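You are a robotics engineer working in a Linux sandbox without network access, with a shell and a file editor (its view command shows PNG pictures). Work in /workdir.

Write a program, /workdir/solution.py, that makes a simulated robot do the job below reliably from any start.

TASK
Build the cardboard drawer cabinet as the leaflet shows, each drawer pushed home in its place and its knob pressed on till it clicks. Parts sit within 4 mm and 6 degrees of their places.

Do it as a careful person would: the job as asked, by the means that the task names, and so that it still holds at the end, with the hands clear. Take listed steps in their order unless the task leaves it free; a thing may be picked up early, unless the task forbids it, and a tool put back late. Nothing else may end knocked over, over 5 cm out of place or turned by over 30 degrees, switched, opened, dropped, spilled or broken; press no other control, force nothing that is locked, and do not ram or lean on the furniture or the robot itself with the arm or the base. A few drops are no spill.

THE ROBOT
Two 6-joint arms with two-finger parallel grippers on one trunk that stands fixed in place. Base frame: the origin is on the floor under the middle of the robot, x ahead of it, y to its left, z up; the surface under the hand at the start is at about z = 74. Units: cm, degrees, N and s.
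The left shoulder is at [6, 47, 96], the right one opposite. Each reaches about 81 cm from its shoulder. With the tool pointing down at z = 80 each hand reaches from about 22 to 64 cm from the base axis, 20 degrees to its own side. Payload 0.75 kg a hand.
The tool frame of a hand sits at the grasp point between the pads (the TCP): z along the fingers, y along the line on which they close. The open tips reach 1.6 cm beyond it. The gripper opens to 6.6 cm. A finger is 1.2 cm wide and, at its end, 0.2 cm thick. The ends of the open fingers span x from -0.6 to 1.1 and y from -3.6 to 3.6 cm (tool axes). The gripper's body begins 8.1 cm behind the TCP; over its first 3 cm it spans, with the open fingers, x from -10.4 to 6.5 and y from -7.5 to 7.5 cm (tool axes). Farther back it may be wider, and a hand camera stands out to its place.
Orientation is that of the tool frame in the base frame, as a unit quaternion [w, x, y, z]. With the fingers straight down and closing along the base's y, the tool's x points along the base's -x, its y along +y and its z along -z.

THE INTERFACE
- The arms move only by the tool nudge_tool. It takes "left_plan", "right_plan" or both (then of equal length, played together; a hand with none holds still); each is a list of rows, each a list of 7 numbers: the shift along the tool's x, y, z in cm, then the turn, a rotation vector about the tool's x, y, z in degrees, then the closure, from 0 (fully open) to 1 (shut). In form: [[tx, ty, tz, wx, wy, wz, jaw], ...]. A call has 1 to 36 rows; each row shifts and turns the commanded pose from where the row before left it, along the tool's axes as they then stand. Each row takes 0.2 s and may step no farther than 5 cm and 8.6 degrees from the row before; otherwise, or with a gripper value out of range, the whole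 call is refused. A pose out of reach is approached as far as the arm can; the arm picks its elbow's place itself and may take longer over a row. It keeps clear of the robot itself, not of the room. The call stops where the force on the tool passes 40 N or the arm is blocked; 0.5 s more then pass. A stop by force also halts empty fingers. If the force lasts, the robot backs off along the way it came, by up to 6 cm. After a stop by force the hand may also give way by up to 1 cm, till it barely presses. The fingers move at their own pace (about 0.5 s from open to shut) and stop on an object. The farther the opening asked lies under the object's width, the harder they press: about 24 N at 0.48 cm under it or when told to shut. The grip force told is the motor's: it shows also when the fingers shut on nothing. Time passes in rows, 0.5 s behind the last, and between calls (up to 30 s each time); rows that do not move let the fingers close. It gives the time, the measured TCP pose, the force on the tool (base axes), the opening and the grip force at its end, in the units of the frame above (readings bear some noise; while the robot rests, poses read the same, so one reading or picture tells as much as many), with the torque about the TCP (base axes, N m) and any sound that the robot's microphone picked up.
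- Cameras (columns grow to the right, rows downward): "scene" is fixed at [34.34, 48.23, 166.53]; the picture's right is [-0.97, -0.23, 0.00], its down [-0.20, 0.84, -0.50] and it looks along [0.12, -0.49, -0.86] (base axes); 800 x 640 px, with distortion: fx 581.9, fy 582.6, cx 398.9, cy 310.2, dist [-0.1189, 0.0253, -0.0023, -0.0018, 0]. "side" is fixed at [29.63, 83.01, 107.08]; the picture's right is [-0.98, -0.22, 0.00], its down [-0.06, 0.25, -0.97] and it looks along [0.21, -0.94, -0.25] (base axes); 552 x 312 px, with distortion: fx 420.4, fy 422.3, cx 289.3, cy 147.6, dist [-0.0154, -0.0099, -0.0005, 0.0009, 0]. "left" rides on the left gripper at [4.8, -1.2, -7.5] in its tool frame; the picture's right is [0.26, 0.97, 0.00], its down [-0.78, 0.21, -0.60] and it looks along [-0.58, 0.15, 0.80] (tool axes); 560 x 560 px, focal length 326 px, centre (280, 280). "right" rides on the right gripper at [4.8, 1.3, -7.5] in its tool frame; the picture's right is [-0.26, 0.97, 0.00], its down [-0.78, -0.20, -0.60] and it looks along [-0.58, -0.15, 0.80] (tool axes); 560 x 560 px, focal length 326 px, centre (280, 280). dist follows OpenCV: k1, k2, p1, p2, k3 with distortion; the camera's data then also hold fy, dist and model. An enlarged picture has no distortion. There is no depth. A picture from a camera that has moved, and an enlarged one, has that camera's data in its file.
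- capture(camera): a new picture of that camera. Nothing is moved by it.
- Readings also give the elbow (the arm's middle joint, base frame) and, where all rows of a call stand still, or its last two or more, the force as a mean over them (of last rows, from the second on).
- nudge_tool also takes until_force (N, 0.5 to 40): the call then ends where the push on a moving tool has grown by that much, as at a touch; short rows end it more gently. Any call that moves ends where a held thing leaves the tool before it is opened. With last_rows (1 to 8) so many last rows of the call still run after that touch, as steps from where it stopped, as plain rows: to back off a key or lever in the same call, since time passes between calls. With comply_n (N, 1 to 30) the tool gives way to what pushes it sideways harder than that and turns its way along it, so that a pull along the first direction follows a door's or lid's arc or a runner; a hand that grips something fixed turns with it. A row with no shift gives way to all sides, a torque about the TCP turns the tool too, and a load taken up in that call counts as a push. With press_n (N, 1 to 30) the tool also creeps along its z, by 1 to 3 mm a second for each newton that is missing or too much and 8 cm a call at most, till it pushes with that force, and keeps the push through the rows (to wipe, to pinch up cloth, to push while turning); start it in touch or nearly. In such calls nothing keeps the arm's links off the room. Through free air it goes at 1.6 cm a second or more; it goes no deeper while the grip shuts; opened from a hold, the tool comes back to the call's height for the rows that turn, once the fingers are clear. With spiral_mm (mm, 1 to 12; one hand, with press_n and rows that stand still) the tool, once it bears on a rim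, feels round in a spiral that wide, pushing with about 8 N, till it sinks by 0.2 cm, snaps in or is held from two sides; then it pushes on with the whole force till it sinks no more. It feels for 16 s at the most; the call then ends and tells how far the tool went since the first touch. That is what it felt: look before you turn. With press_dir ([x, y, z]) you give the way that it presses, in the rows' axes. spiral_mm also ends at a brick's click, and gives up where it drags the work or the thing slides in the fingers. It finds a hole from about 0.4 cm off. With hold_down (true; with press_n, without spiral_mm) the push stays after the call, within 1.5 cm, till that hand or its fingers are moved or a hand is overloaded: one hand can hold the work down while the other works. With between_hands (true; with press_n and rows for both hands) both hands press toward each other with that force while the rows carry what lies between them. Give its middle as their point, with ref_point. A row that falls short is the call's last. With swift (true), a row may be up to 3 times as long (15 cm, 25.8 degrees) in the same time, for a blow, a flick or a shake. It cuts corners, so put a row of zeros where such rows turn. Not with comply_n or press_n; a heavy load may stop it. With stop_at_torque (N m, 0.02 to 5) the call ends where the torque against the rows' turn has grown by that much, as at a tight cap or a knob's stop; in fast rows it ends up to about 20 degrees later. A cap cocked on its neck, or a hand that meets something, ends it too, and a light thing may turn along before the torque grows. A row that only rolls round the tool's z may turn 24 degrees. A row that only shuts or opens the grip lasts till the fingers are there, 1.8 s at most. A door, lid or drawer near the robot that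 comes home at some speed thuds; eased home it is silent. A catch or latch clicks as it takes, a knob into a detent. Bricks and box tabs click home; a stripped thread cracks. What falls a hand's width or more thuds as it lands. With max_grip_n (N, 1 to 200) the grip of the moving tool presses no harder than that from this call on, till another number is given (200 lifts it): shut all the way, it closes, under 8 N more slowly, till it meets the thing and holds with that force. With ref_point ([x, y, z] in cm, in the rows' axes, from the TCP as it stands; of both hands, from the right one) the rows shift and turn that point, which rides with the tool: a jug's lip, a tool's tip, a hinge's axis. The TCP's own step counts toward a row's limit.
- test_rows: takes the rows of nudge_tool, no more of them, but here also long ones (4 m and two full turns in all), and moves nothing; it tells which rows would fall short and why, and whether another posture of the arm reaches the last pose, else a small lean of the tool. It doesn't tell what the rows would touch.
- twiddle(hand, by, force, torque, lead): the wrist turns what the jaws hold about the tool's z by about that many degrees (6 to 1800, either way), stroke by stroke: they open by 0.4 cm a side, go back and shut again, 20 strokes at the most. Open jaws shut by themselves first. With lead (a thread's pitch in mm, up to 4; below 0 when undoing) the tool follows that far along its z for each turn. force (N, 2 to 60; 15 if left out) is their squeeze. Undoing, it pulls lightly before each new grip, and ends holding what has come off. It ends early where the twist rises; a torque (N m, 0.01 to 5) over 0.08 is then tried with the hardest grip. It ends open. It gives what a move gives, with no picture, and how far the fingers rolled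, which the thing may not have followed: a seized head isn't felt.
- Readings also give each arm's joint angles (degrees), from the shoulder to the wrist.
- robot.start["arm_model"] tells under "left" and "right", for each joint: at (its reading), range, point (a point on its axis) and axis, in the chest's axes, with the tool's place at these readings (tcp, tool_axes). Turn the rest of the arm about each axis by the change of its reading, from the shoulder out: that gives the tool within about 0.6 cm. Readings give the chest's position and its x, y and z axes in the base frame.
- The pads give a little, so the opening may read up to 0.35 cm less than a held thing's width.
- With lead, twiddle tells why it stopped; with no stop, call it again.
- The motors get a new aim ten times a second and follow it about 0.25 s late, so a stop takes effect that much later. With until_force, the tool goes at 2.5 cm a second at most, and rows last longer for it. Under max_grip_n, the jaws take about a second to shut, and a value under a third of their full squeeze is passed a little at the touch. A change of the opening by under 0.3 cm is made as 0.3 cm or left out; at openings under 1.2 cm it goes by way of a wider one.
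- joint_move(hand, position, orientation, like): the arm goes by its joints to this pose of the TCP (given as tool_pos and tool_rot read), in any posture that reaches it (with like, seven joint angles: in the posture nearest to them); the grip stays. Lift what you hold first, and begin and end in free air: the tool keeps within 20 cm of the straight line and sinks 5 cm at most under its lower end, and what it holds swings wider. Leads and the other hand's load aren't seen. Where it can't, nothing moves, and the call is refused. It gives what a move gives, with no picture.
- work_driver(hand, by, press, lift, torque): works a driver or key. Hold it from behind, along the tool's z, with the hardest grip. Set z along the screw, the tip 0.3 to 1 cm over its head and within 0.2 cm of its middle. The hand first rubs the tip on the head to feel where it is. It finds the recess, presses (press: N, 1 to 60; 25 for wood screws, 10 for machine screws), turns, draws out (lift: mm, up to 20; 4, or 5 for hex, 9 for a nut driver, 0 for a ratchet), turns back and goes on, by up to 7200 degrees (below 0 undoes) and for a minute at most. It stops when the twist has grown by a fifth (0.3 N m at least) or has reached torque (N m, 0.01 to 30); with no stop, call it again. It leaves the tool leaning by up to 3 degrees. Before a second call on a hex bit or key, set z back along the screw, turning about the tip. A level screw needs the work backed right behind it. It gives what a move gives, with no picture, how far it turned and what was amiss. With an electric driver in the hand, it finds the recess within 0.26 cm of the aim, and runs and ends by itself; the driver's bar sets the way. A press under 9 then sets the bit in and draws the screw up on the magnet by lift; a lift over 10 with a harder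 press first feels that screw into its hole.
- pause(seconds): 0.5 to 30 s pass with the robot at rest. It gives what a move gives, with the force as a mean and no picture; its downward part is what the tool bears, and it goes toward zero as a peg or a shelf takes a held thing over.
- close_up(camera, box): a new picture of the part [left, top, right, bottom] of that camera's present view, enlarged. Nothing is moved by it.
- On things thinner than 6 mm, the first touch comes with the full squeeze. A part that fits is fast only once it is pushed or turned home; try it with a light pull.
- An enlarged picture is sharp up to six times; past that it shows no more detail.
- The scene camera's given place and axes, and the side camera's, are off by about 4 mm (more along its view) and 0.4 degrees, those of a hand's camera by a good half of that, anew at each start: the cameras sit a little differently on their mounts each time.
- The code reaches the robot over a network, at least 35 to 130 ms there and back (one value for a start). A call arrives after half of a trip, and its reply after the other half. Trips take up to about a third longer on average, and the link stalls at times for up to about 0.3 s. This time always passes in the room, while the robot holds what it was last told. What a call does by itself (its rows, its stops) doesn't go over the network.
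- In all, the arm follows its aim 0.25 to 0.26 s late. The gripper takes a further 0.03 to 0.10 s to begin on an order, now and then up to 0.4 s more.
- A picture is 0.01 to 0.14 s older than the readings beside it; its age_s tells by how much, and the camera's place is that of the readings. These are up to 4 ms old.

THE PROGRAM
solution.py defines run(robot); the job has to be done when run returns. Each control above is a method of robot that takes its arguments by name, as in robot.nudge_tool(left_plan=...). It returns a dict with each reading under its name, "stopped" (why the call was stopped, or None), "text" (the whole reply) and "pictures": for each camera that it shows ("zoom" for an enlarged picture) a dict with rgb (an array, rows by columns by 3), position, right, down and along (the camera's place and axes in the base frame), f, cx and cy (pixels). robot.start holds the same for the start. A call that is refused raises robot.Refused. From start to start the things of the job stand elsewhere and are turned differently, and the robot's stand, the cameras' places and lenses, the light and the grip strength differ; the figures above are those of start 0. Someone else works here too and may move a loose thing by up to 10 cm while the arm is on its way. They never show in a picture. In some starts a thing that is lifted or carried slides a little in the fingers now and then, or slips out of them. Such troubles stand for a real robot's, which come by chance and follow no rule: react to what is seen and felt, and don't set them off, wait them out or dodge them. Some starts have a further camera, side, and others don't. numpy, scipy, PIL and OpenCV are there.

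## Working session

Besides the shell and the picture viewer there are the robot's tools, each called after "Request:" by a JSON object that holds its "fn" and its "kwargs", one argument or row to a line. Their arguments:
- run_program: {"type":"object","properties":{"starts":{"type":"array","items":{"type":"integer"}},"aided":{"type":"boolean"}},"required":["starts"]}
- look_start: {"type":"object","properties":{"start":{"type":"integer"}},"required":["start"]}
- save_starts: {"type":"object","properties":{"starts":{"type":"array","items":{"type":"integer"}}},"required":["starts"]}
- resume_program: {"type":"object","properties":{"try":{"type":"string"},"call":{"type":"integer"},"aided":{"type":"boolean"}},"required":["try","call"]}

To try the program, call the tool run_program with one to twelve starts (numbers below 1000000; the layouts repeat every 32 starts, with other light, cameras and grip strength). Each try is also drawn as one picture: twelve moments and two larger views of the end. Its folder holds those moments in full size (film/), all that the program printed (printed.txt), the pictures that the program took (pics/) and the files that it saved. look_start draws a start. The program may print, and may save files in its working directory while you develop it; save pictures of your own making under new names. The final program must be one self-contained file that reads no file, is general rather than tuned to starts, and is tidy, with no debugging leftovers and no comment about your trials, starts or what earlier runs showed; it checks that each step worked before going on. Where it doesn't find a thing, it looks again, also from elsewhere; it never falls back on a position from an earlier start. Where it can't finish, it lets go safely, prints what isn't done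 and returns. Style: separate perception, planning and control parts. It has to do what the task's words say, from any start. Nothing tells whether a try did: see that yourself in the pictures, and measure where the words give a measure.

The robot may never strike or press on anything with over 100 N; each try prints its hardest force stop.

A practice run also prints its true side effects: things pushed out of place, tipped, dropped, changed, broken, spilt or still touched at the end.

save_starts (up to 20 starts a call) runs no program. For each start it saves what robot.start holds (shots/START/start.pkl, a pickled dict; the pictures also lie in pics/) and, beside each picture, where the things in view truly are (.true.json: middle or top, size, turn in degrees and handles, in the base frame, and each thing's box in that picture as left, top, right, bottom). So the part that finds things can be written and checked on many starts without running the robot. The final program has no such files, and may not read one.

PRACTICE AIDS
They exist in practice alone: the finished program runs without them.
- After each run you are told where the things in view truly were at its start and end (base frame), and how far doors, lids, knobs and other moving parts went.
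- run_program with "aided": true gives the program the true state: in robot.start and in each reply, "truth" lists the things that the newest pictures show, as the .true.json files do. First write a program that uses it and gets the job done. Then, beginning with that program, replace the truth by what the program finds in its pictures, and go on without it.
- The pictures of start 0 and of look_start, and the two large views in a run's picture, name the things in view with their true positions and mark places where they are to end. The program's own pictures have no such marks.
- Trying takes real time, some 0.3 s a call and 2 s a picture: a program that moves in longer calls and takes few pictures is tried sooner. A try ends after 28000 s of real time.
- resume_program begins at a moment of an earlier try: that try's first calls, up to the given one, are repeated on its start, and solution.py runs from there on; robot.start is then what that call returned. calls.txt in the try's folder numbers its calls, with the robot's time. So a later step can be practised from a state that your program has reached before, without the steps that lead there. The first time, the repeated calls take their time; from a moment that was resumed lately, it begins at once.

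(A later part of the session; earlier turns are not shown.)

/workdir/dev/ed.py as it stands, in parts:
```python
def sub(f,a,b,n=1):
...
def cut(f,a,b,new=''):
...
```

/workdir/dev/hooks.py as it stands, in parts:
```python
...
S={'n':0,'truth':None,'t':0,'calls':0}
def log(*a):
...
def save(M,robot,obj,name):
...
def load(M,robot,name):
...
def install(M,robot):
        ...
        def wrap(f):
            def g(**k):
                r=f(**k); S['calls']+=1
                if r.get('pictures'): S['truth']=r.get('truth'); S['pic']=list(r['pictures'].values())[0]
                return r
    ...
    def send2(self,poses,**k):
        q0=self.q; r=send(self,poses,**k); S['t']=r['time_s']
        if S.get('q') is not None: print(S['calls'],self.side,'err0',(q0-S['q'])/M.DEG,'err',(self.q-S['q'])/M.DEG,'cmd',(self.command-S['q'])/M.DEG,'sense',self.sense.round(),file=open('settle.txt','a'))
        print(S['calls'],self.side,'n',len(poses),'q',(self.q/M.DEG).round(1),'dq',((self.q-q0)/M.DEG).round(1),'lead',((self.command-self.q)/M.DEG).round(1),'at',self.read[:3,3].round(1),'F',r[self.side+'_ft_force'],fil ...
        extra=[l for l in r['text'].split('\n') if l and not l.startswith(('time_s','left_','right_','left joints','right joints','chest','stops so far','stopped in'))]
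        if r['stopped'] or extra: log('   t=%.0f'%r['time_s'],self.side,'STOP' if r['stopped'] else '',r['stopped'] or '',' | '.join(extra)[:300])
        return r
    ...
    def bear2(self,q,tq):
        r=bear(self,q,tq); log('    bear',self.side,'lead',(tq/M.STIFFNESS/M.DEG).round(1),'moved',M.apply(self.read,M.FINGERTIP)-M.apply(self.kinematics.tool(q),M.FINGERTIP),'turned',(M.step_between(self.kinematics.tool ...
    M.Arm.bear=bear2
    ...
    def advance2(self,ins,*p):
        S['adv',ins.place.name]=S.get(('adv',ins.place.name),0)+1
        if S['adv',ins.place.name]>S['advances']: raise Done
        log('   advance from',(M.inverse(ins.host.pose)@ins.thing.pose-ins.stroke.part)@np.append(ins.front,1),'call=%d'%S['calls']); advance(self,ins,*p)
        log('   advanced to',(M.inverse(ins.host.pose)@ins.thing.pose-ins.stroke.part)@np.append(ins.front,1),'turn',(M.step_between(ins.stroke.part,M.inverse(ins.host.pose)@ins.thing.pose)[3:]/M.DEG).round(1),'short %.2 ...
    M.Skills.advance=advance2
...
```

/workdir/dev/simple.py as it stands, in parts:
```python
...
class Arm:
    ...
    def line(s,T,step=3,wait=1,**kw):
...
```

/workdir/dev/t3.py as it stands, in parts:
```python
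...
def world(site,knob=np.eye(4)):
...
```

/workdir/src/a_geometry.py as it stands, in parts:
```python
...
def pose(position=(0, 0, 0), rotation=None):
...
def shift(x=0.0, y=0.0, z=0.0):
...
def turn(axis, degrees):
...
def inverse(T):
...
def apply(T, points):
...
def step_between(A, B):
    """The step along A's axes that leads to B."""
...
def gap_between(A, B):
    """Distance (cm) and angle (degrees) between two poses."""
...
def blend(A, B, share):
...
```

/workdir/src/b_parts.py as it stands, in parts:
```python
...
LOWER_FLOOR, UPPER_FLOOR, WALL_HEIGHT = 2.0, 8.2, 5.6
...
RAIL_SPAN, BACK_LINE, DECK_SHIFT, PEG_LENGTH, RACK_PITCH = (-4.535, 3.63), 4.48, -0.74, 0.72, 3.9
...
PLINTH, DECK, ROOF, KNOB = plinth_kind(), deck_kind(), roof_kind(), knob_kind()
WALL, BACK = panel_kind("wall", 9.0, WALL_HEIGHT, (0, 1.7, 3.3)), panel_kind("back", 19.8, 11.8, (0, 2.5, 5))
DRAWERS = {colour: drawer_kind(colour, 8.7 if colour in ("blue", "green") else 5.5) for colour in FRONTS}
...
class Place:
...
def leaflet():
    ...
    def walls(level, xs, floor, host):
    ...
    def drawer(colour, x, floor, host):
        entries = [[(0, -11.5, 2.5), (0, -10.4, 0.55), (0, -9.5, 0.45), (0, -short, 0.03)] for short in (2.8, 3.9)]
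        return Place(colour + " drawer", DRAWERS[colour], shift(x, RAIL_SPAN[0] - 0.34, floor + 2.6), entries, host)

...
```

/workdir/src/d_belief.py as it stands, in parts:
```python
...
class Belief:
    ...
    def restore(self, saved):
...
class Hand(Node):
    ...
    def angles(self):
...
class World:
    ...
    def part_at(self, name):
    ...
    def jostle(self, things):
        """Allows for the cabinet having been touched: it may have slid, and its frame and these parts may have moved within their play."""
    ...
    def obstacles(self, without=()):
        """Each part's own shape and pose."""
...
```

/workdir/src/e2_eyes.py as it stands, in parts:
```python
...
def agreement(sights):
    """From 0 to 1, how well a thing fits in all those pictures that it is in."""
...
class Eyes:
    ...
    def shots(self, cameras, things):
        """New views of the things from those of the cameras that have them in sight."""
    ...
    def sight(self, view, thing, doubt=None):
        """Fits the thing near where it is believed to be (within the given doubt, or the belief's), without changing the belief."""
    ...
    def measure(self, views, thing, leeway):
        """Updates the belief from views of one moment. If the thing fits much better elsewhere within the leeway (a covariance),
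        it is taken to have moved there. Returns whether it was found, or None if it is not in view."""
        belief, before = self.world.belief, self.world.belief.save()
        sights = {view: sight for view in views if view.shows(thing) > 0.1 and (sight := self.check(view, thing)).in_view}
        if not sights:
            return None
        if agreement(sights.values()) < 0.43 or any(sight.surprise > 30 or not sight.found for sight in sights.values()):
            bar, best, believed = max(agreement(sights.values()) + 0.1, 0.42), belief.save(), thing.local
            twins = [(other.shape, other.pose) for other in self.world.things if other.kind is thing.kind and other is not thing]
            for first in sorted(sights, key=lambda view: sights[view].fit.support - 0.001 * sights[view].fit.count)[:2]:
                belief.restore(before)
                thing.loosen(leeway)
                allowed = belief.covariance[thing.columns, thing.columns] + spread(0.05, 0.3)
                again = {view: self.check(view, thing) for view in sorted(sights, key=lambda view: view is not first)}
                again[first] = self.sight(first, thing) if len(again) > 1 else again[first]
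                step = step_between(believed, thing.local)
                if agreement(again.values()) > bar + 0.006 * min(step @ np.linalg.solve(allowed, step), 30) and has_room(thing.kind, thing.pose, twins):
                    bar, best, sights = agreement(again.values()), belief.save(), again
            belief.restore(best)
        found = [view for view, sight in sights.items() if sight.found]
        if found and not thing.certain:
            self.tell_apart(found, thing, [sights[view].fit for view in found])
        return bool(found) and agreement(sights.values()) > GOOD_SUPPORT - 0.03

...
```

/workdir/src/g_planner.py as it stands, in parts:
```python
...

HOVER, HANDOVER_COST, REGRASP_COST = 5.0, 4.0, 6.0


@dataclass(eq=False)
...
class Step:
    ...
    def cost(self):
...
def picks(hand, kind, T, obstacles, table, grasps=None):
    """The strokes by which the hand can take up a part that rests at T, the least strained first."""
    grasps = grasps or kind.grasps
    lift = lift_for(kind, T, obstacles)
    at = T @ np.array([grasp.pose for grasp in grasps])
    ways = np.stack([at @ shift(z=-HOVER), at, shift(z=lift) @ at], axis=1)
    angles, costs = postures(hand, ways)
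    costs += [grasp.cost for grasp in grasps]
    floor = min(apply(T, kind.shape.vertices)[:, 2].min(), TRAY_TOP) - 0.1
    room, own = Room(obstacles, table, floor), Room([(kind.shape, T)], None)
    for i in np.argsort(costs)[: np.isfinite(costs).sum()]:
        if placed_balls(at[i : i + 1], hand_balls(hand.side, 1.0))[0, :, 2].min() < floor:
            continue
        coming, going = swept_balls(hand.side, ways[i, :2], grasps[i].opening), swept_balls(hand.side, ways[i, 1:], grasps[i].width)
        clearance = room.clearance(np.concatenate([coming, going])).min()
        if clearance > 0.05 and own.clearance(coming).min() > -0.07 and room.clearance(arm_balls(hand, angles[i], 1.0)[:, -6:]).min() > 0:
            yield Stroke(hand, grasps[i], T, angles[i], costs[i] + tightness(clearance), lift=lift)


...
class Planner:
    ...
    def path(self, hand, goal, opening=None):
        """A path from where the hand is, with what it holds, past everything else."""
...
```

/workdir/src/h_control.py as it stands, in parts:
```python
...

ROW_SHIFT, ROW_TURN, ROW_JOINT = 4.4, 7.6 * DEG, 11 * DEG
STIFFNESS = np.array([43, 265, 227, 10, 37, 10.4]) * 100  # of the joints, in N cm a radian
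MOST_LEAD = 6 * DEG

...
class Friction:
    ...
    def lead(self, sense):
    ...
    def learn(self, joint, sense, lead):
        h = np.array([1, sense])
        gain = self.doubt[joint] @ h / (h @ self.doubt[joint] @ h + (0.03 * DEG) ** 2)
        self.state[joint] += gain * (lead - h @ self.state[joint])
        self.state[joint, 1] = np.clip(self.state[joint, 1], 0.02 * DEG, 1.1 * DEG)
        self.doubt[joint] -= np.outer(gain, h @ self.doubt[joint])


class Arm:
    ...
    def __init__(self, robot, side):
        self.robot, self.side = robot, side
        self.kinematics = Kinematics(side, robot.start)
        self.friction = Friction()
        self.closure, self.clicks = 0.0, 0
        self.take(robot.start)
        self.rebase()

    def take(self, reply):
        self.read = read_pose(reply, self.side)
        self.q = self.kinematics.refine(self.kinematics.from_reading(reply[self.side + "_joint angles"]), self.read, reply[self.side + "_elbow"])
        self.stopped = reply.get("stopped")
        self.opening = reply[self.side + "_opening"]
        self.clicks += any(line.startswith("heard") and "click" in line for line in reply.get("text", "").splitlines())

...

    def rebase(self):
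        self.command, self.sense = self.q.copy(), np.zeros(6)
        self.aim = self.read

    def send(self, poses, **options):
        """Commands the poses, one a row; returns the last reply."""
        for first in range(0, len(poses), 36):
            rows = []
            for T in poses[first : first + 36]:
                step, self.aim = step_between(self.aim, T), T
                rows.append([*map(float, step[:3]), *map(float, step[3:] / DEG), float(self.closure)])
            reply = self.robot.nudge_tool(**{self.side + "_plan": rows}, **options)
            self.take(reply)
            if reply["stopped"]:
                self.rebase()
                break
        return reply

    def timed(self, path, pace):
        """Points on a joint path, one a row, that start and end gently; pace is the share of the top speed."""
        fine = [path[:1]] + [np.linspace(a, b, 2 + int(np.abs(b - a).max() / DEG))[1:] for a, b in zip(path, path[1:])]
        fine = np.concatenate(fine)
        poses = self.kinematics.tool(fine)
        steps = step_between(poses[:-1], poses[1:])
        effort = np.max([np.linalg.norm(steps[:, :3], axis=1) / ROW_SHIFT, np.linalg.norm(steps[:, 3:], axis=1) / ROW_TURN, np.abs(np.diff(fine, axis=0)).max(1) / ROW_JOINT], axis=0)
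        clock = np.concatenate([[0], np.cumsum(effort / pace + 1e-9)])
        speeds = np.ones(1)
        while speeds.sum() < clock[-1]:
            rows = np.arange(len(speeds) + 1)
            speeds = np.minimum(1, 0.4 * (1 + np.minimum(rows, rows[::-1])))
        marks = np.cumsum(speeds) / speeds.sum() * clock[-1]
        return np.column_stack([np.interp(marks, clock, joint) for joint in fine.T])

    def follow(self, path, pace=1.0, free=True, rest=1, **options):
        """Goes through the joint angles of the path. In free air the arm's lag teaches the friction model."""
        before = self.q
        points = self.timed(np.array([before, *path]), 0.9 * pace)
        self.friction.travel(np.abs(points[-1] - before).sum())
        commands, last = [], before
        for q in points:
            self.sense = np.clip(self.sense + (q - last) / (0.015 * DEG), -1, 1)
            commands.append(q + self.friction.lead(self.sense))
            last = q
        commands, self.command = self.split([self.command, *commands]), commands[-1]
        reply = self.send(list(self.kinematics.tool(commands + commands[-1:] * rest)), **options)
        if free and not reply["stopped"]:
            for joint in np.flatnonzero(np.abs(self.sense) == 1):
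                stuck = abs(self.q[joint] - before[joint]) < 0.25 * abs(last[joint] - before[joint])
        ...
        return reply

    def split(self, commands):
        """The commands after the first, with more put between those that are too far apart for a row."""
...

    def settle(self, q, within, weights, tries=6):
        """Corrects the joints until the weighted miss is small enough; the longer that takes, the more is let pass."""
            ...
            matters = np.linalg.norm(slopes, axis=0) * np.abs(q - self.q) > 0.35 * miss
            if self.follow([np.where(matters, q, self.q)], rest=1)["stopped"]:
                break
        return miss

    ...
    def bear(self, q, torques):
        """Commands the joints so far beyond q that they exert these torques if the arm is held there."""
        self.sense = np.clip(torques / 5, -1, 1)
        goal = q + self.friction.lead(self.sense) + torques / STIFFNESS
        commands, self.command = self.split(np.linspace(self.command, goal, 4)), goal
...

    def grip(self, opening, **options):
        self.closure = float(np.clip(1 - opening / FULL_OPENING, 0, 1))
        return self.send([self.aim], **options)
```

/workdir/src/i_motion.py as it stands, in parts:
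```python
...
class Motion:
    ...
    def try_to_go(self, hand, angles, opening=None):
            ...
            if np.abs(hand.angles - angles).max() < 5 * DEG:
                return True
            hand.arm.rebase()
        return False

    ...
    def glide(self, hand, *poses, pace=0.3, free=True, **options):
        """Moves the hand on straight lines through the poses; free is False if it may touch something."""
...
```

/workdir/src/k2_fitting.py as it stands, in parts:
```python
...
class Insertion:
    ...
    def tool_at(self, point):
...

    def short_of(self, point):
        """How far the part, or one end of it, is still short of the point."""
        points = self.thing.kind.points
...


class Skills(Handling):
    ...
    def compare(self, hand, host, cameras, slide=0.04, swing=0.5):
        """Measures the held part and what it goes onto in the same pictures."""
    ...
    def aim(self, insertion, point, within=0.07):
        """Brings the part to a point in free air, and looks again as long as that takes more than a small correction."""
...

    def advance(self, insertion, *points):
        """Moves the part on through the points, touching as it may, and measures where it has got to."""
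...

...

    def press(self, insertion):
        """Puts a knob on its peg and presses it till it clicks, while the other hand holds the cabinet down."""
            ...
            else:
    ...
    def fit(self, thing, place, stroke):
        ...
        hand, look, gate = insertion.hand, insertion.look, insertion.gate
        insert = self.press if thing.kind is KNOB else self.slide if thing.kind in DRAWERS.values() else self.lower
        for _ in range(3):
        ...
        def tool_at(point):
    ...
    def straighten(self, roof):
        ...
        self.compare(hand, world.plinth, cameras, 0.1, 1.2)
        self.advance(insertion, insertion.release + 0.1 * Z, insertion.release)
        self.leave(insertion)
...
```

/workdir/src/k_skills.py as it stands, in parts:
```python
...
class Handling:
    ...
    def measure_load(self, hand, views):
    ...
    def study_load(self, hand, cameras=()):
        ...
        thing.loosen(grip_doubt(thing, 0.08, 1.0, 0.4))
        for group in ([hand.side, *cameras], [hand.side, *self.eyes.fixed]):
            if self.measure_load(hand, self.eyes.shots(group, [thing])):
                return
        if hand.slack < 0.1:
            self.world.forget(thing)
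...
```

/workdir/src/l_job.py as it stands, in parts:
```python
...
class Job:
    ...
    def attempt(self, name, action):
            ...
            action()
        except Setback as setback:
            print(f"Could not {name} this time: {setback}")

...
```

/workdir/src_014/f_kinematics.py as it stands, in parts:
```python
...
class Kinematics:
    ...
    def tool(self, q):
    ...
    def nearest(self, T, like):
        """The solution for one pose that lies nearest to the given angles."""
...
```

Request:
{"fn": "resume_program", "kwargs": {
  "try": "017_start0",
  "call": 45
}}

```text
start 0: the program ran to its end; ended at 128 s after 4 calls; force stops 0; side effects: cab base is still touched; picture: runs/019_start0/film.png
truly, at the start (base frame, cm): cabinet plinth middle [54.2, -1.8, 75.7], turned 26.0 degrees; cabinet wall middle [53.8, 36.9, 77.4], turned -90.0 degrees; cabinet wall middle [53.8, 33.0, 77.4], turned -90.0 degrees; cabinet wall middle [53.8, 29.1, 77.4], turned -90.0 degrees; cabinet wall middle [53.8, 25.2, 77.4], turned -90.0 degrees; cabinet wall middle [53.8, 21.3, 77.4], turned -90.0 degrees; cabinet wall middle [53.8, 17.4, 77.4], turned -90.0 degrees; cabinet wall middle [53.8, 13.5, 77.4], turned -90.0 degrees; cabinet back middle [63.8, 25.2, 80.5], turned -90.0 degrees; cabinet deck middle [64.1, -28.7, 75.8], turned 102.0 degrees; cabinet roof middle [40.7, 25.2, 76.3], turned -90.0 degrees; wide blue drawer middle [50.9, -39.8, 79.1], turned -88.0 degrees; wide green drawer middle [50.4, -27.8, 79.1], turned -88.0 degrees; narrow red drawer middle [42.6, -34.1, 79.1], turned -88.0 degrees; narrow yellow drawer middle [45.7, -50.2, 78.8], turned -170.0 degrees; narrow white drawer middle [42.3, -23.3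, 79.1], turned -127.0 degrees
truly, at the end (base frame, cm): cabinet plinth middle [53.2, -1.3, 76.5], turned 26.0 degrees; cabinet wall middle [53.8, 36.9, 77.4], turned -90.0 degrees; cabinet wall middle [53.8, 33.0, 77.4], turned -90.0 degrees; cabinet wall middle [53.8, 29.1, 77.4], turned -90.0 degrees; cabinet wall middle [53.8, 25.2, 77.4], turned -90.0 degrees; cabinet wall middle [53.8, 21.3, 77.4], turned -90.0 degrees; cabinet wall middle [53.8, 17.4, 77.4], turned -90.0 degrees; cabinet wall middle [53.8, 13.5, 77.4], turned -90.0 degrees; cabinet back middle [63.8, 25.2, 80.5], turned -90.0 degrees; cabinet deck middle [64.1, -28.7, 75.8], turned 102.0 degrees; cabinet roof middle [40.7, 25.2, 76.3], turned -90.0 degrees; wide blue drawer middle [50.9, -39.8, 79.1], turned -88.0 degrees; wide green drawer middle [50.4, -27.8, 79.1], turned -88.0 degrees; narrow red drawer middle [42.6, -34.1, 79.1], turned -88.0 degrees; narrow yellow drawer middle [45.7, -50.2, 78.8], turned -170.0 degrees; narrow white drawer middle [42.3, -23.3, 79.1], turned -127.0 degrees
{'time_s': 125.2, 'left_tool_pos': [53.14, -0.47, 79.33], 'left_tool_rot': [0.199, 0.491, 0.832, -0.161], 'left_ft_force': [11.2, -9.7, -13.1], 'left_ft_torque': [-0.13, -0.06, 0.08], 'left_opening': 1.45, 'left_grip_force': 24.5, 'left_joint angles': [41.2, 61.7, 0.0, 44.4, 18.1, 48.8, -28.9], 'left_elbow': [28.01, 27.71, 104.99], "left joints allow a turn about the tool's z of": [140.0, -200.0]}
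[53.18, -0.54, 79.5] [10.3, -8.5, -12.2] [41.2, 61.6, 0.0, 44.2, 18.1, 48.9, -28.9]
[53.2, -0.58, 79.61] [10.0, -8.7, -9.9] [41.2, 61.5, 0.0, 44.2, 18.1, 48.9, -28.9]
right hand would fall short: row 1, 2 (row 1: joint 5 at its end (1 is at the shoulder); short by 0.1 cm and 5.0 degrees; no clear posture reaches the last pose from here)
{'stopped': None, 'text': 'every row is in reach', 'every row is in reach': '', 'pictures': {}}
```

```bash
cd /workdir; cat > dev/t11.py <<'E'
import sys,pickle
sys.path.insert(0,'/workdir/dev'); sys.path.insert(0,'/workdir/src')
import l_job as M, hooks, numpy as np
class R: start=None
job,c,n=hooks.load(M,R(),'runs/017_start0/ck_set_out_plinth_33.pkl'); w=job.world
for h in w.hands.values():
    print(h.side,h.parent.offsets/M.DEG,h.arm.friction.state.T/M.DEG)
    for st in M.picks(h,M.PLINTH,w.plinth.pose,w.obstacles([w.plinth]),w.table): print('  ',st.cost.round(2),(st.angles[1]-h.parent.offsets)/M.DEG)
E
python dev/t11.py; cat runs/018_start0/settle.txt | cut -c1-200
```

```text
left [-0.94  0.46  0.03  3.64  1.09 -0.22] [[-1.86  0.38 -0.8   1.34  0.32 -1.6 ]
 [ 0.02  0.72  0.33  0.48  0.14  0.02]]
   0.71 [-39.93  57.51  59.06 -34.96  27.64  46.12]
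   0.8 [-41.11  63.04  43.56 -18.66  44.46  29.79]
   2.0 [ -40.93   61.82   46.66  -19.28   42.7  -149.26]
right [-0.28 -0.01  0.08  1.31  0.27 -4.23] [[ 0.63  0.63 -0.27 -0.36  0.64  0.68]
 [ 0.17  0.57  0.19  0.2   0.22  0.16]]
37 left err0 [-0.25 -0.07 -0.07  1.   -0.05 -0.09] err [-0.24  0.11 -0.43  0.74  0.03 -0.98] cmd [-0.06  0.5  -0.75  0.62 -0.18 -0.7 ] sense [ 1.  1. -1. -1. -1. -1.]
38 left err0 [-0.24  0.11 -0.43  0.74  0.03 -0.98] err [ 0.01  0.08 -0.41 -0.25  0.17 -0.33] cmd [ 0.14 -0.84  0.1  -0.07 -0.15 -0.15] sense [ 1. -1.  1. -1. -1.  1.]
39 left err0 [ 0.01  0.08 -0.41 -0.25  0.17 -0.33] err [ 0.05  0.08  0.53 -1.41 -0.11  0.69] cmd [ 0.14 -0.91  0.58 -0.15 -0.11 -0.17] sense [ 1. -1.  1. -1. -1.  1.]
40 left err0 [ 0.05  0.08  0.53 -1.41 -0.11  0.69] err [ 0.08  0.05 -0.16  0.64 -0.05  0.42] cmd [ 0.16 -0.93 -0.54  1.27 -0.24  0.29] sense [ 1. -1. -1.  1. -1.  1.]
43 left err0 [-0.03 -0.05 -0.06  0.23  0.41  0.2 ] err [-0.04  0.21 -0.09 -0.07  0.4  -0.18] cmd [-0.21  0.38  0.52  0.15 -0.38 -0.11] sense [-1.  1.  1. -1. -1. -1.]
44 left err0 [-0.04  0.21 -0.09 -0.07  0.4  -0.18] err [-0.1   0.15 -0.05  0.39 -0.04 -0.82] cmd [-0.21 -1.14  0.52  0.14 -0.84 -0.27] sense [-1. -1.  1. -1. -1. -1.]
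```

```bash
cd /workdir; python - <<'E'
import sys; sys.path.insert(0,'dev')
from ed import *
f='h_control.py'
sub(f,"""        self.state[joint, 1] = np.clip(self.state[joint, 1], 0.02 * DEG, 1.1 * DEG)
""","""        self.state[joint] = np.clip(self.state[joint], (-2.2 * DEG, 0.02 * DEG), (2.2 * DEG, 1.1 * DEG))
""")
sub(f,"""        self.closure, self.clicks = 0.0, 0
        self.take(robot.start)
        self.rebase()
""","""        self.closure, self.clicks = 0.0, 0
        self.take(robot.start)
        self.aim, self.sense = self.read, np.zeros(6)
""")
sub(f,"""        self.stopped = reply.get("stopped")
""","""        self.stopped, self.fell_short = reply.get("stopped"), "out of reach" in reply.get("text", "")
""")
cut(f,"    def rebase(self):","    def timed(",'''    def send(self, poses, **options):
        """Commands the poses, each in as few rows as it takes. After a stop or a row out of reach, the robot has changed its aim."""
        rows = []
        for T in poses:
            distance, angle = gap_between(self.aim, T)
            way = [blend(self.aim, T, share) for share in np.linspace(0, 1, 2 + int(max(distance / 4.9, angle / 8.4)))]
            rows += [[*map(float, step_between(A, B) / ROW_UNITS), float(self.closure)] for A, B in itertools.pairwise(way)]
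            self.aim = T
        for first in range(0, len(rows), 36):
            reply = self.robot.nudge_tool(**{self.side + "_plan": rows[first : first + 36]}, **options)
            self.take(reply)
            if self.stopped or self.fell_short:
                self.aim = self.read if self.stopped else self.kinematics.tool(self.q + self.friction.lead(self.sense))
                break
        return reply

''')
sub(f,"ROW_SHIFT, ROW_TURN, ROW_JOINT = 4.4, 7.6 * DEG, 11 * DEG\n","ROW_SHIFT, ROW_TURN, ROW_JOINT = 4.4, 7.6 * DEG, 11 * DEG\nROW_UNITS = np.array([1, 1, 1, DEG, DEG, DEG])\n")
cut(f,"        commands, self.command = self.split([self.command, *commands])","    def settle(",'''        commands = np.array(commands)
        straight = np.flatnonzero(np.abs(commands[:-1, 4]) < LEAST_BEND)
        commands[straight, 4] = np.copysign(LEAST_BEND, commands[straight, 4])
        self.send(self.kinematics.tool([*commands, commands[-1]]), **options)
        leads = commands[-1] - self.q
        if free and not (self.stopped or self.fell_short) and np.abs(leads).max() < MOST_LEAD:
            for joint in np.flatnonzero(np.abs(self.sense) == 1):
                stuck = abs(self.q[joint] - before[joint]) < 0.25 * abs(last[joint] - before[joint])
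                self.friction.learn(joint, self.sense[joint], leads[joint] + stuck * self.sense[joint] * 0.08 * DEG)

''')
sub(f,"def follow(self, path, pace=1.0, free=True, rest=1, **options):","def follow(self, path, pace=1.0, free=True, **options):")
sub(f,'''In free air the arm's lag teaches the friction model."""''','''No row has a straight wrist, for that leaves its rolls open.
        In free air the arm's lag teaches the friction model."""''')
sub(f,"MOST_LEAD = 6 * DEG","MOST_LEAD, LEAST_BEND = 6 * DEG, 2.5 * DEG")
sub(f,"""            if self.follow([np.where(matters, q, self.q)], rest=1)["stopped"]:
                break
""","""            self.follow([np.where(matters, q, self.q)])
            if self.stopped or self.fell_short:
                break
""")
cut(f,"        goal = q + self.friction.lead(self.sense) + torques / STIFFNESS","    def grip(","""        goal = self.kinematics.tool(q + self.friction.lead(self.sense) + torques / STIFFNESS)
        self.send([blend(self.aim, goal, share) for share in (1 / 3, 2 / 3, 1, 1)])

""")
sub(f,"        return self.send([self.aim], **options)","        self.send([self.aim], **options)")
sub(f,"""                break
        return reply

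    def timed""","""                break

    def timed""")
sub(f,"""            reply = self.robot.nudge_tool(**{self.side + "_plan": rows[first : first + 36]}, **options)
            self.take(reply)
""","""            self.take(self.robot.nudge_tool(**{self.side + "_plan": rows[first : first + 36]}, **options))
""")
sub('i_motion.py',"""                return True
            hand.arm.rebase()
""","""                return True
""")
f='/workdir/dev/hooks.py'
sub(f,"""                r=f(**k); S['calls']+=1
""","""                r=f(**k); S['calls']+=1; S['reply']=r
""")
sub(f,"q0=self.q; r=send(self,poses,**k); S['t']=r['time_s']","q0=self.q; send(self,poses,**k); r=S['reply']; S['t']=r['time_s']; self.command=self.kinematics.nearest(self.aim,self.q)")
sub(f,"r=bear(self,q,tq); log(","bear(self,q,tq); r=S['reply']; log(")
sub('g_planner.py',"""    costs += [grasp.cost for grasp in grasps]
    floor""","""    costs += [grasp.cost for grasp in grasps]
    if kind is PLINTH:
        stretch = np.linalg.norm((at @ shift(z=-HAND_LENGTH))[:, :2, 3] - hand.arm.kinematics.shoulder[:2], axis=1)
        costs += (np.maximum(stretch - LIFTING_REACH, 0) / 3) ** 2
    floor""")
sub('g_planner.py',"HOVER, HANDOVER_COST, REGRASP_COST = 5.0, 4.0, 6.0\n","HOVER, HANDOVER_COST, REGRASP_COST = 5.0, 4.0, 6.0\nLIFTING_REACH = 52.0  # with the wrist farther out, the shoulder can hardly lift the plinth\n")
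sub('e2_eyes.py',"""            bar, best, believed = max(agreement(sights.values()) + 0.1, 0.42), belief.save(), thing.local
""","""            bar, best, believed = max(agreement(sights.values()) + 0.1, 0.42), belief.save(), thing.local
            caution = 0.006 * min(400 / sum(sight.fit.count for sight in sights.values()), 1)
""")
sub('e2_eyes.py',"> bar + 0.006 * min(","> bar + caution * min(")
sub('k_skills.py',"""        for group in ([hand.side, *cameras], [hand.side, *self.eyes.fixed]):
            if self.measure_load(hand, self.eyes.shots(group, [thing])):
                return
""","""        if self.measure_load(hand, self.eyes.shots([hand.side, *cameras], [thing])):
            return
        views, believed = self.eyes.shots([hand.side, *self.eyes.fixed], [thing]), self.world.belief.save()
        for swing in (0, 25, -25, 50, -50, 75, -75):
            thing.local = pose(FINGERTIP) @ turn(Y, swing) @ pose(-FINGERTIP) @ thing.local
            if self.measure_load(hand, views):
                return
            self.world.belief.restore(believed)
""")
E
grep -n "rebase\|\.command\|follow(\|\.send(" src/*.py | grep -v "^src/h_control"; cat src/j_scout.py
```

```text
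src/i_motion.py:36:            hand.arm.follow([q - hand.parent.offsets for q in path], 0.6 if hand.load is not None and hand.load.kind is PLINTH else 1.0)
src/i_motion.py:64:            hand.arm.follow([q - hand.parent.offsets for q in path])
src/i_motion.py:80:        hand.arm.follow(self.readings_along(hand, poses), pace, free, **options)
from i_motion import *  # dev

# =============================================================================
# Control, part 3: taking the cameras round to find the parts
# =============================================================================


def shifting_leeway(thing):
    """How far a resting part may have been nudged."""
    return resting_doubt(thing.kind, thing.pose, 1.0, 7, *((0.02, 0.1) if thing.kind is PLINTH else (0.3, 3)))


class Scout:
    def __init__(self, world, eyes, planner, motion):
        self.world, self.eyes, self.planner, self.motion = world, eyes, planner, motion

    def survey(self):
        """Finds the parts, and learns on them how the arms and cameras truly stand."""
        world, eyes = self.world, self.eyes
        self.clear_view()
        tiles = eyes.overview(["scene"], WORK_AREA)
        world.table.take(tiles)
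        racked = [] if world.loose(WALL) or world.loose(BACK) else [RACK]
        eyes.look_for(racked + [kind for kind in world.missing() if kind not in (WALL, BACK, KNOB)], tiles, WORK_AREA)
        if world.plinth is None:
            self.hunt(PLINTH)
        self.review(eyes.shots(eyes.fixed, [world.plinth]), [world.plinth])
        views = []
        for hand in world.hands.values():
            views += self.calibrate(hand)
            waiting = [thing for thing in world.loose() if thing is not world.plinth and self.nearer_hand(thing.middle) is hand]
            while waiting:
                spot = np.mean([thing.middle for thing in waiting if np.linalg.norm(thing.middle - waiting[0].middle) < 17], axis=0)
                waiting = [thing for thing in waiting[1:] if np.linalg.norm(thing.middle - spot) > 12]
                views += self.visit(spot)
            self.motion.park(hand)
        for view in tiles:
            view.pose = world.cameras[view.camera].pose
        world.table = Table()
        world.table.take(tiles + views)
        eyes.look_for(world.missing(), tiles + views, WORK_AREA)
        world.lost = [kind for kind in world.missing() if kind is not KNOB]

    def clear_view(self):
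        for hand in self.world.hands.values():
            self.motion.park(hand)

    def nearer_hand(self, point):
        return self.world.hands["left" if point[1] > 0 else "right"]

    def calibrate(self, hand):
        """Looks at the plinth from three sides."""
        plinth, views = self.world.plinth, []
        toward = heading(hand.arm.kinematics.shoulder - plinth.middle)
        for distance, azimuths, elevations in ((26, (-20, 0, 20), (50, 60)), (19, (50, 70), (45, 60)), (22, (-50, -70), (45, 60))):
            angles = self.planner.viewpoint(hand, plinth.middle, distance, [toward + a for a in azimuths], elevations)
            if angles is not None:
                self.motion.go(hand, angles)
                views.append(self.eyes.shoot(hand.side))
                self.review(views[-1:], [plinth])
        return views

    def visit(self, spot):
        """The view (if there is one) of a spot from an empty hand; what is known to lie there is checked."""
        first = self.nearer_hand(spot)
        for hand in (first, self.planner.other(first)):
            angles = self.planner.viewpoint(hand, spot, 27, elevations=(50, 65, 80)) if hand.load is None else None
            if angles is not None:
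                self.motion.go(hand, angles, FULL_OPENING)
                views = [self.eyes.shoot(hand.side)]
                self.review(views, self.around(spot, 18))
                return views
        return []

    def around(self, point, radius):
        """The loose parts near a point, the nearest first."""
        gaps = {thing: np.linalg.norm(thing.middle - point) - 0.5 * thing.shape.radius for thing in self.world.loose()}
        return sorted((thing for thing in gaps if gaps[thing] < radius), key=gaps.get)

    def review(self, views, things):
        """Measures resting parts and counts how often in a row each was not there."""
        for thing in things:
            found = self.eyes.measure(views, thing, shifting_leeway(thing))
            thing.misses = 0 if found else thing.misses + (found is not None)

    def make_sure(self):
        """Takes another look at parts that were not where they were believed to be, and searches for those that are gone."""
        world = self.world
        if world.plinth.misses and world.plinth.loose:
            self.find_cabinet()
        for thing in world.loose():
            if thing.misses and thing is not world.plinth:
                self.visit(thing.middle)
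                if thing.misses > 1:
                    world.forget(thing)
        while world.lost:
            if (kind := world.lost.pop()) in world.missing():
                self.hunt(kind)

    def find_cabinet(self):
        plinth = self.world.plinth
        self.clear_view()
        area = np.clip(plinth.middle[:2] + [[-24], [24]], *WORK_AREA)
        self.eyes.find_cabinet(self.eyes.overview(["scene"], area), area)
        self.review(self.eyes.shots(self.eyes.fixed, [plinth]), [plinth])
        self.visit(plinth.middle)
        if plinth.misses:
            raise Setback("the cabinet is nowhere to be seen")

    def hunt(self, kind):
        """Searches for a missing part: first near where it was last seen, from afar and then with the hands' cameras."""
        world, eyes = self.world, self.eyes
        wanted, near = world.missing().count(kind), world.last_seen.get(kind)

        def found(views, area):
            eyes.look_for([kind] * (wanted if kind is KNOB else 1), views, area)
            return world.missing().count(kind) < wanted

        self.clear_view()
        for area in [WORK_AREA] if near is None else [np.clip(near[:2] + [[-16], [16]], *WORK_AREA), WORK_AREA]:
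            tiles = eyes.overview(["scene"], area)
            self.review(tiles, world.loose())
            if found(tiles, area):
                return
        spots = [np.array([x, y, TRAY_TOP + 1]) for x in (30, 45, 60) for y in range(-52, 50, 16)]
        for spot in sorted(spots, key=lambda spot: np.linalg.norm(spot - (spots[9] if near is None else near))):
            views = self.visit(spot)
            if views and found(views + tiles, np.clip(spot[:2] + [[-14], [14]], *WORK_AREA)):
                return
        raise Setback(f"the {kind.name} is nowhere to be seen")
```

```bash
cd /workdir; python - <<'E'
import sys; sys.path.insert(0,'dev')
from ed import *
f='k2_fitting.py'
sub(f,'''    def short_of(self, point):
''','''    def miss(self, point):
        """The shift that would bring the part's leading end to the point."""
        return point + apply(self.stroke.part - inverse(self.host.pose) @ self.thing.pose, self.front)

    def across(self, shift):
        return shift - (shift @ self.way) * self.way

    def short_of(self, point):
''')
cut(f,"    def advance(self, insertion, *points):","    def press(self, insertion):",'''    def advance(self, insertion, point):
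        """Moves the part, sideways first, on to a point, touching as it may, and measures where it has got to."""
        sideways = insertion.across(insertion.miss(point))
        first = [insertion.tool_at(point - 0.8 * (insertion.miss(point) - sideways))] if np.linalg.norm(sideways) > 0.15 else []
        self.motion.glide(insertion.hand, *first, insertion.tool_at(point), pace=0.12, free=False)
        self.world.jostle([insertion.host])
        self.compare(insertion.hand, insertion.host, insertion.cameras + ["scene"], 0.12, 2.0)

    def work_in(self, insertion, point, slack=0.3, tries=3):
        """Advances the part to a point. Where it is caught, it is eased back toward its way and a little beyond. Returns whether it got there."""
        ease = np.zeros(3)
        for _ in range(tries):
            self.advance(insertion, point + ease)
            if insertion.miss(point) @ insertion.way < slack:
                return True
            ease = np.clip(ease + 0.6 * insertion.across(insertion.miss(point)), -0.35, 0.35)
        return False

    def lean_of_back(self):
        """How far the back's top edge stands off its line."""
        back = self.world.part_at("back")
        corners = apply(back.local, back.shape.vertices)
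        return Y * (corners[corners[:, 2] > UPPER_FLOOR, 1].mean() - BACK_LINE)

    def lower(self, insertion):
        """Sets a wall or the back into its slot. Once well between the rails, it sinks home by itself when let go."""
        gate, release = insertion.gate, insertion.release
        self.aim(insertion, lambda: gate)
        if not self.work_in(insertion, gate - 1.05 * Z, 0.35):
            return False
        self.work_in(insertion, release - 0.12 * Z, 0.4, 2)
        return insertion.short_of(release) < gate[2] - 0.7

    def cover(self, insertion):
        """Sets the deck or the roof on the walls. The roof first catches the back's top edge and then sets it upright."""
        gate, release, is_roof = insertion.gate, insertion.release, insertion.thing.kind is ROOF
        self.aim(insertion, lambda: gate + is_roof * self.lean_of_back())
        if not self.work_in(insertion, gate - 0.95 * Z + is_roof * self.lean_of_back()):
            return False
        self.work_in(insertion, release - 0.12 * Z, 0.3, 2)
        return insertion.short_of(release) < 0.45

    def slide(self, insertion):
        """Guides a drawer between its rails, a little above the floor, and sets it down part of the way in."""
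        gate, release = insertion.gate, insertion.release
        self.aim(insertion, lambda: gate)
        self.aim(insertion, lambda: gate + (0, 1.0, -0.1))
        if not all(self.work_in(insertion, gate + (0, depth, -0.15)) for depth in (2.0, 2.9, 4.2)):
            return False
        self.advance(insertion, release + 0.15 * Z)
        return insertion.short_of(release) < 1.2

''')
sub(f,"insert = self.press if thing.kind is KNOB else self.slide if thing.kind in DRAWERS.values() else self.lower","insert = {WALL: self.lower, BACK: self.lower, DECK: self.cover, ROOF: self.cover, KNOB: self.press}.get(thing.kind, self.slide)")
sub(f,"self.advance(insertion, insertion.release + 0.1 * Z, insertion.release)","self.advance(insertion, insertion.release + 0.05 * Z)")
sub('b_parts.py',"(0, -10.4, 0.55), (0, -9.5, 0.45)","(0, -10.4, 0.5), (0, -9.5, 0.4)")
sub('l_job.py',"""        except Setback as setback:
""","""        except (Setback, self.robot.Refused) as setback:
""")
sub('/workdir/dev/hooks.py',"""'short %.2f'%ins.short_of(ins.release))""","""'short %.2f'%ins.short_of(ins.release),'asked',p[0])""")
E
cat > solution.py <<'E'
import sys
sys.path.insert(0,'/workdir/dev'); sys.path.insert(0,'/workdir/src')
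import l_job as M, hooks
def run(robot):
    hooks.run(M,robot,advances=30)
E
cd src && python -c "import l_job"
```

```text
(no output)
```

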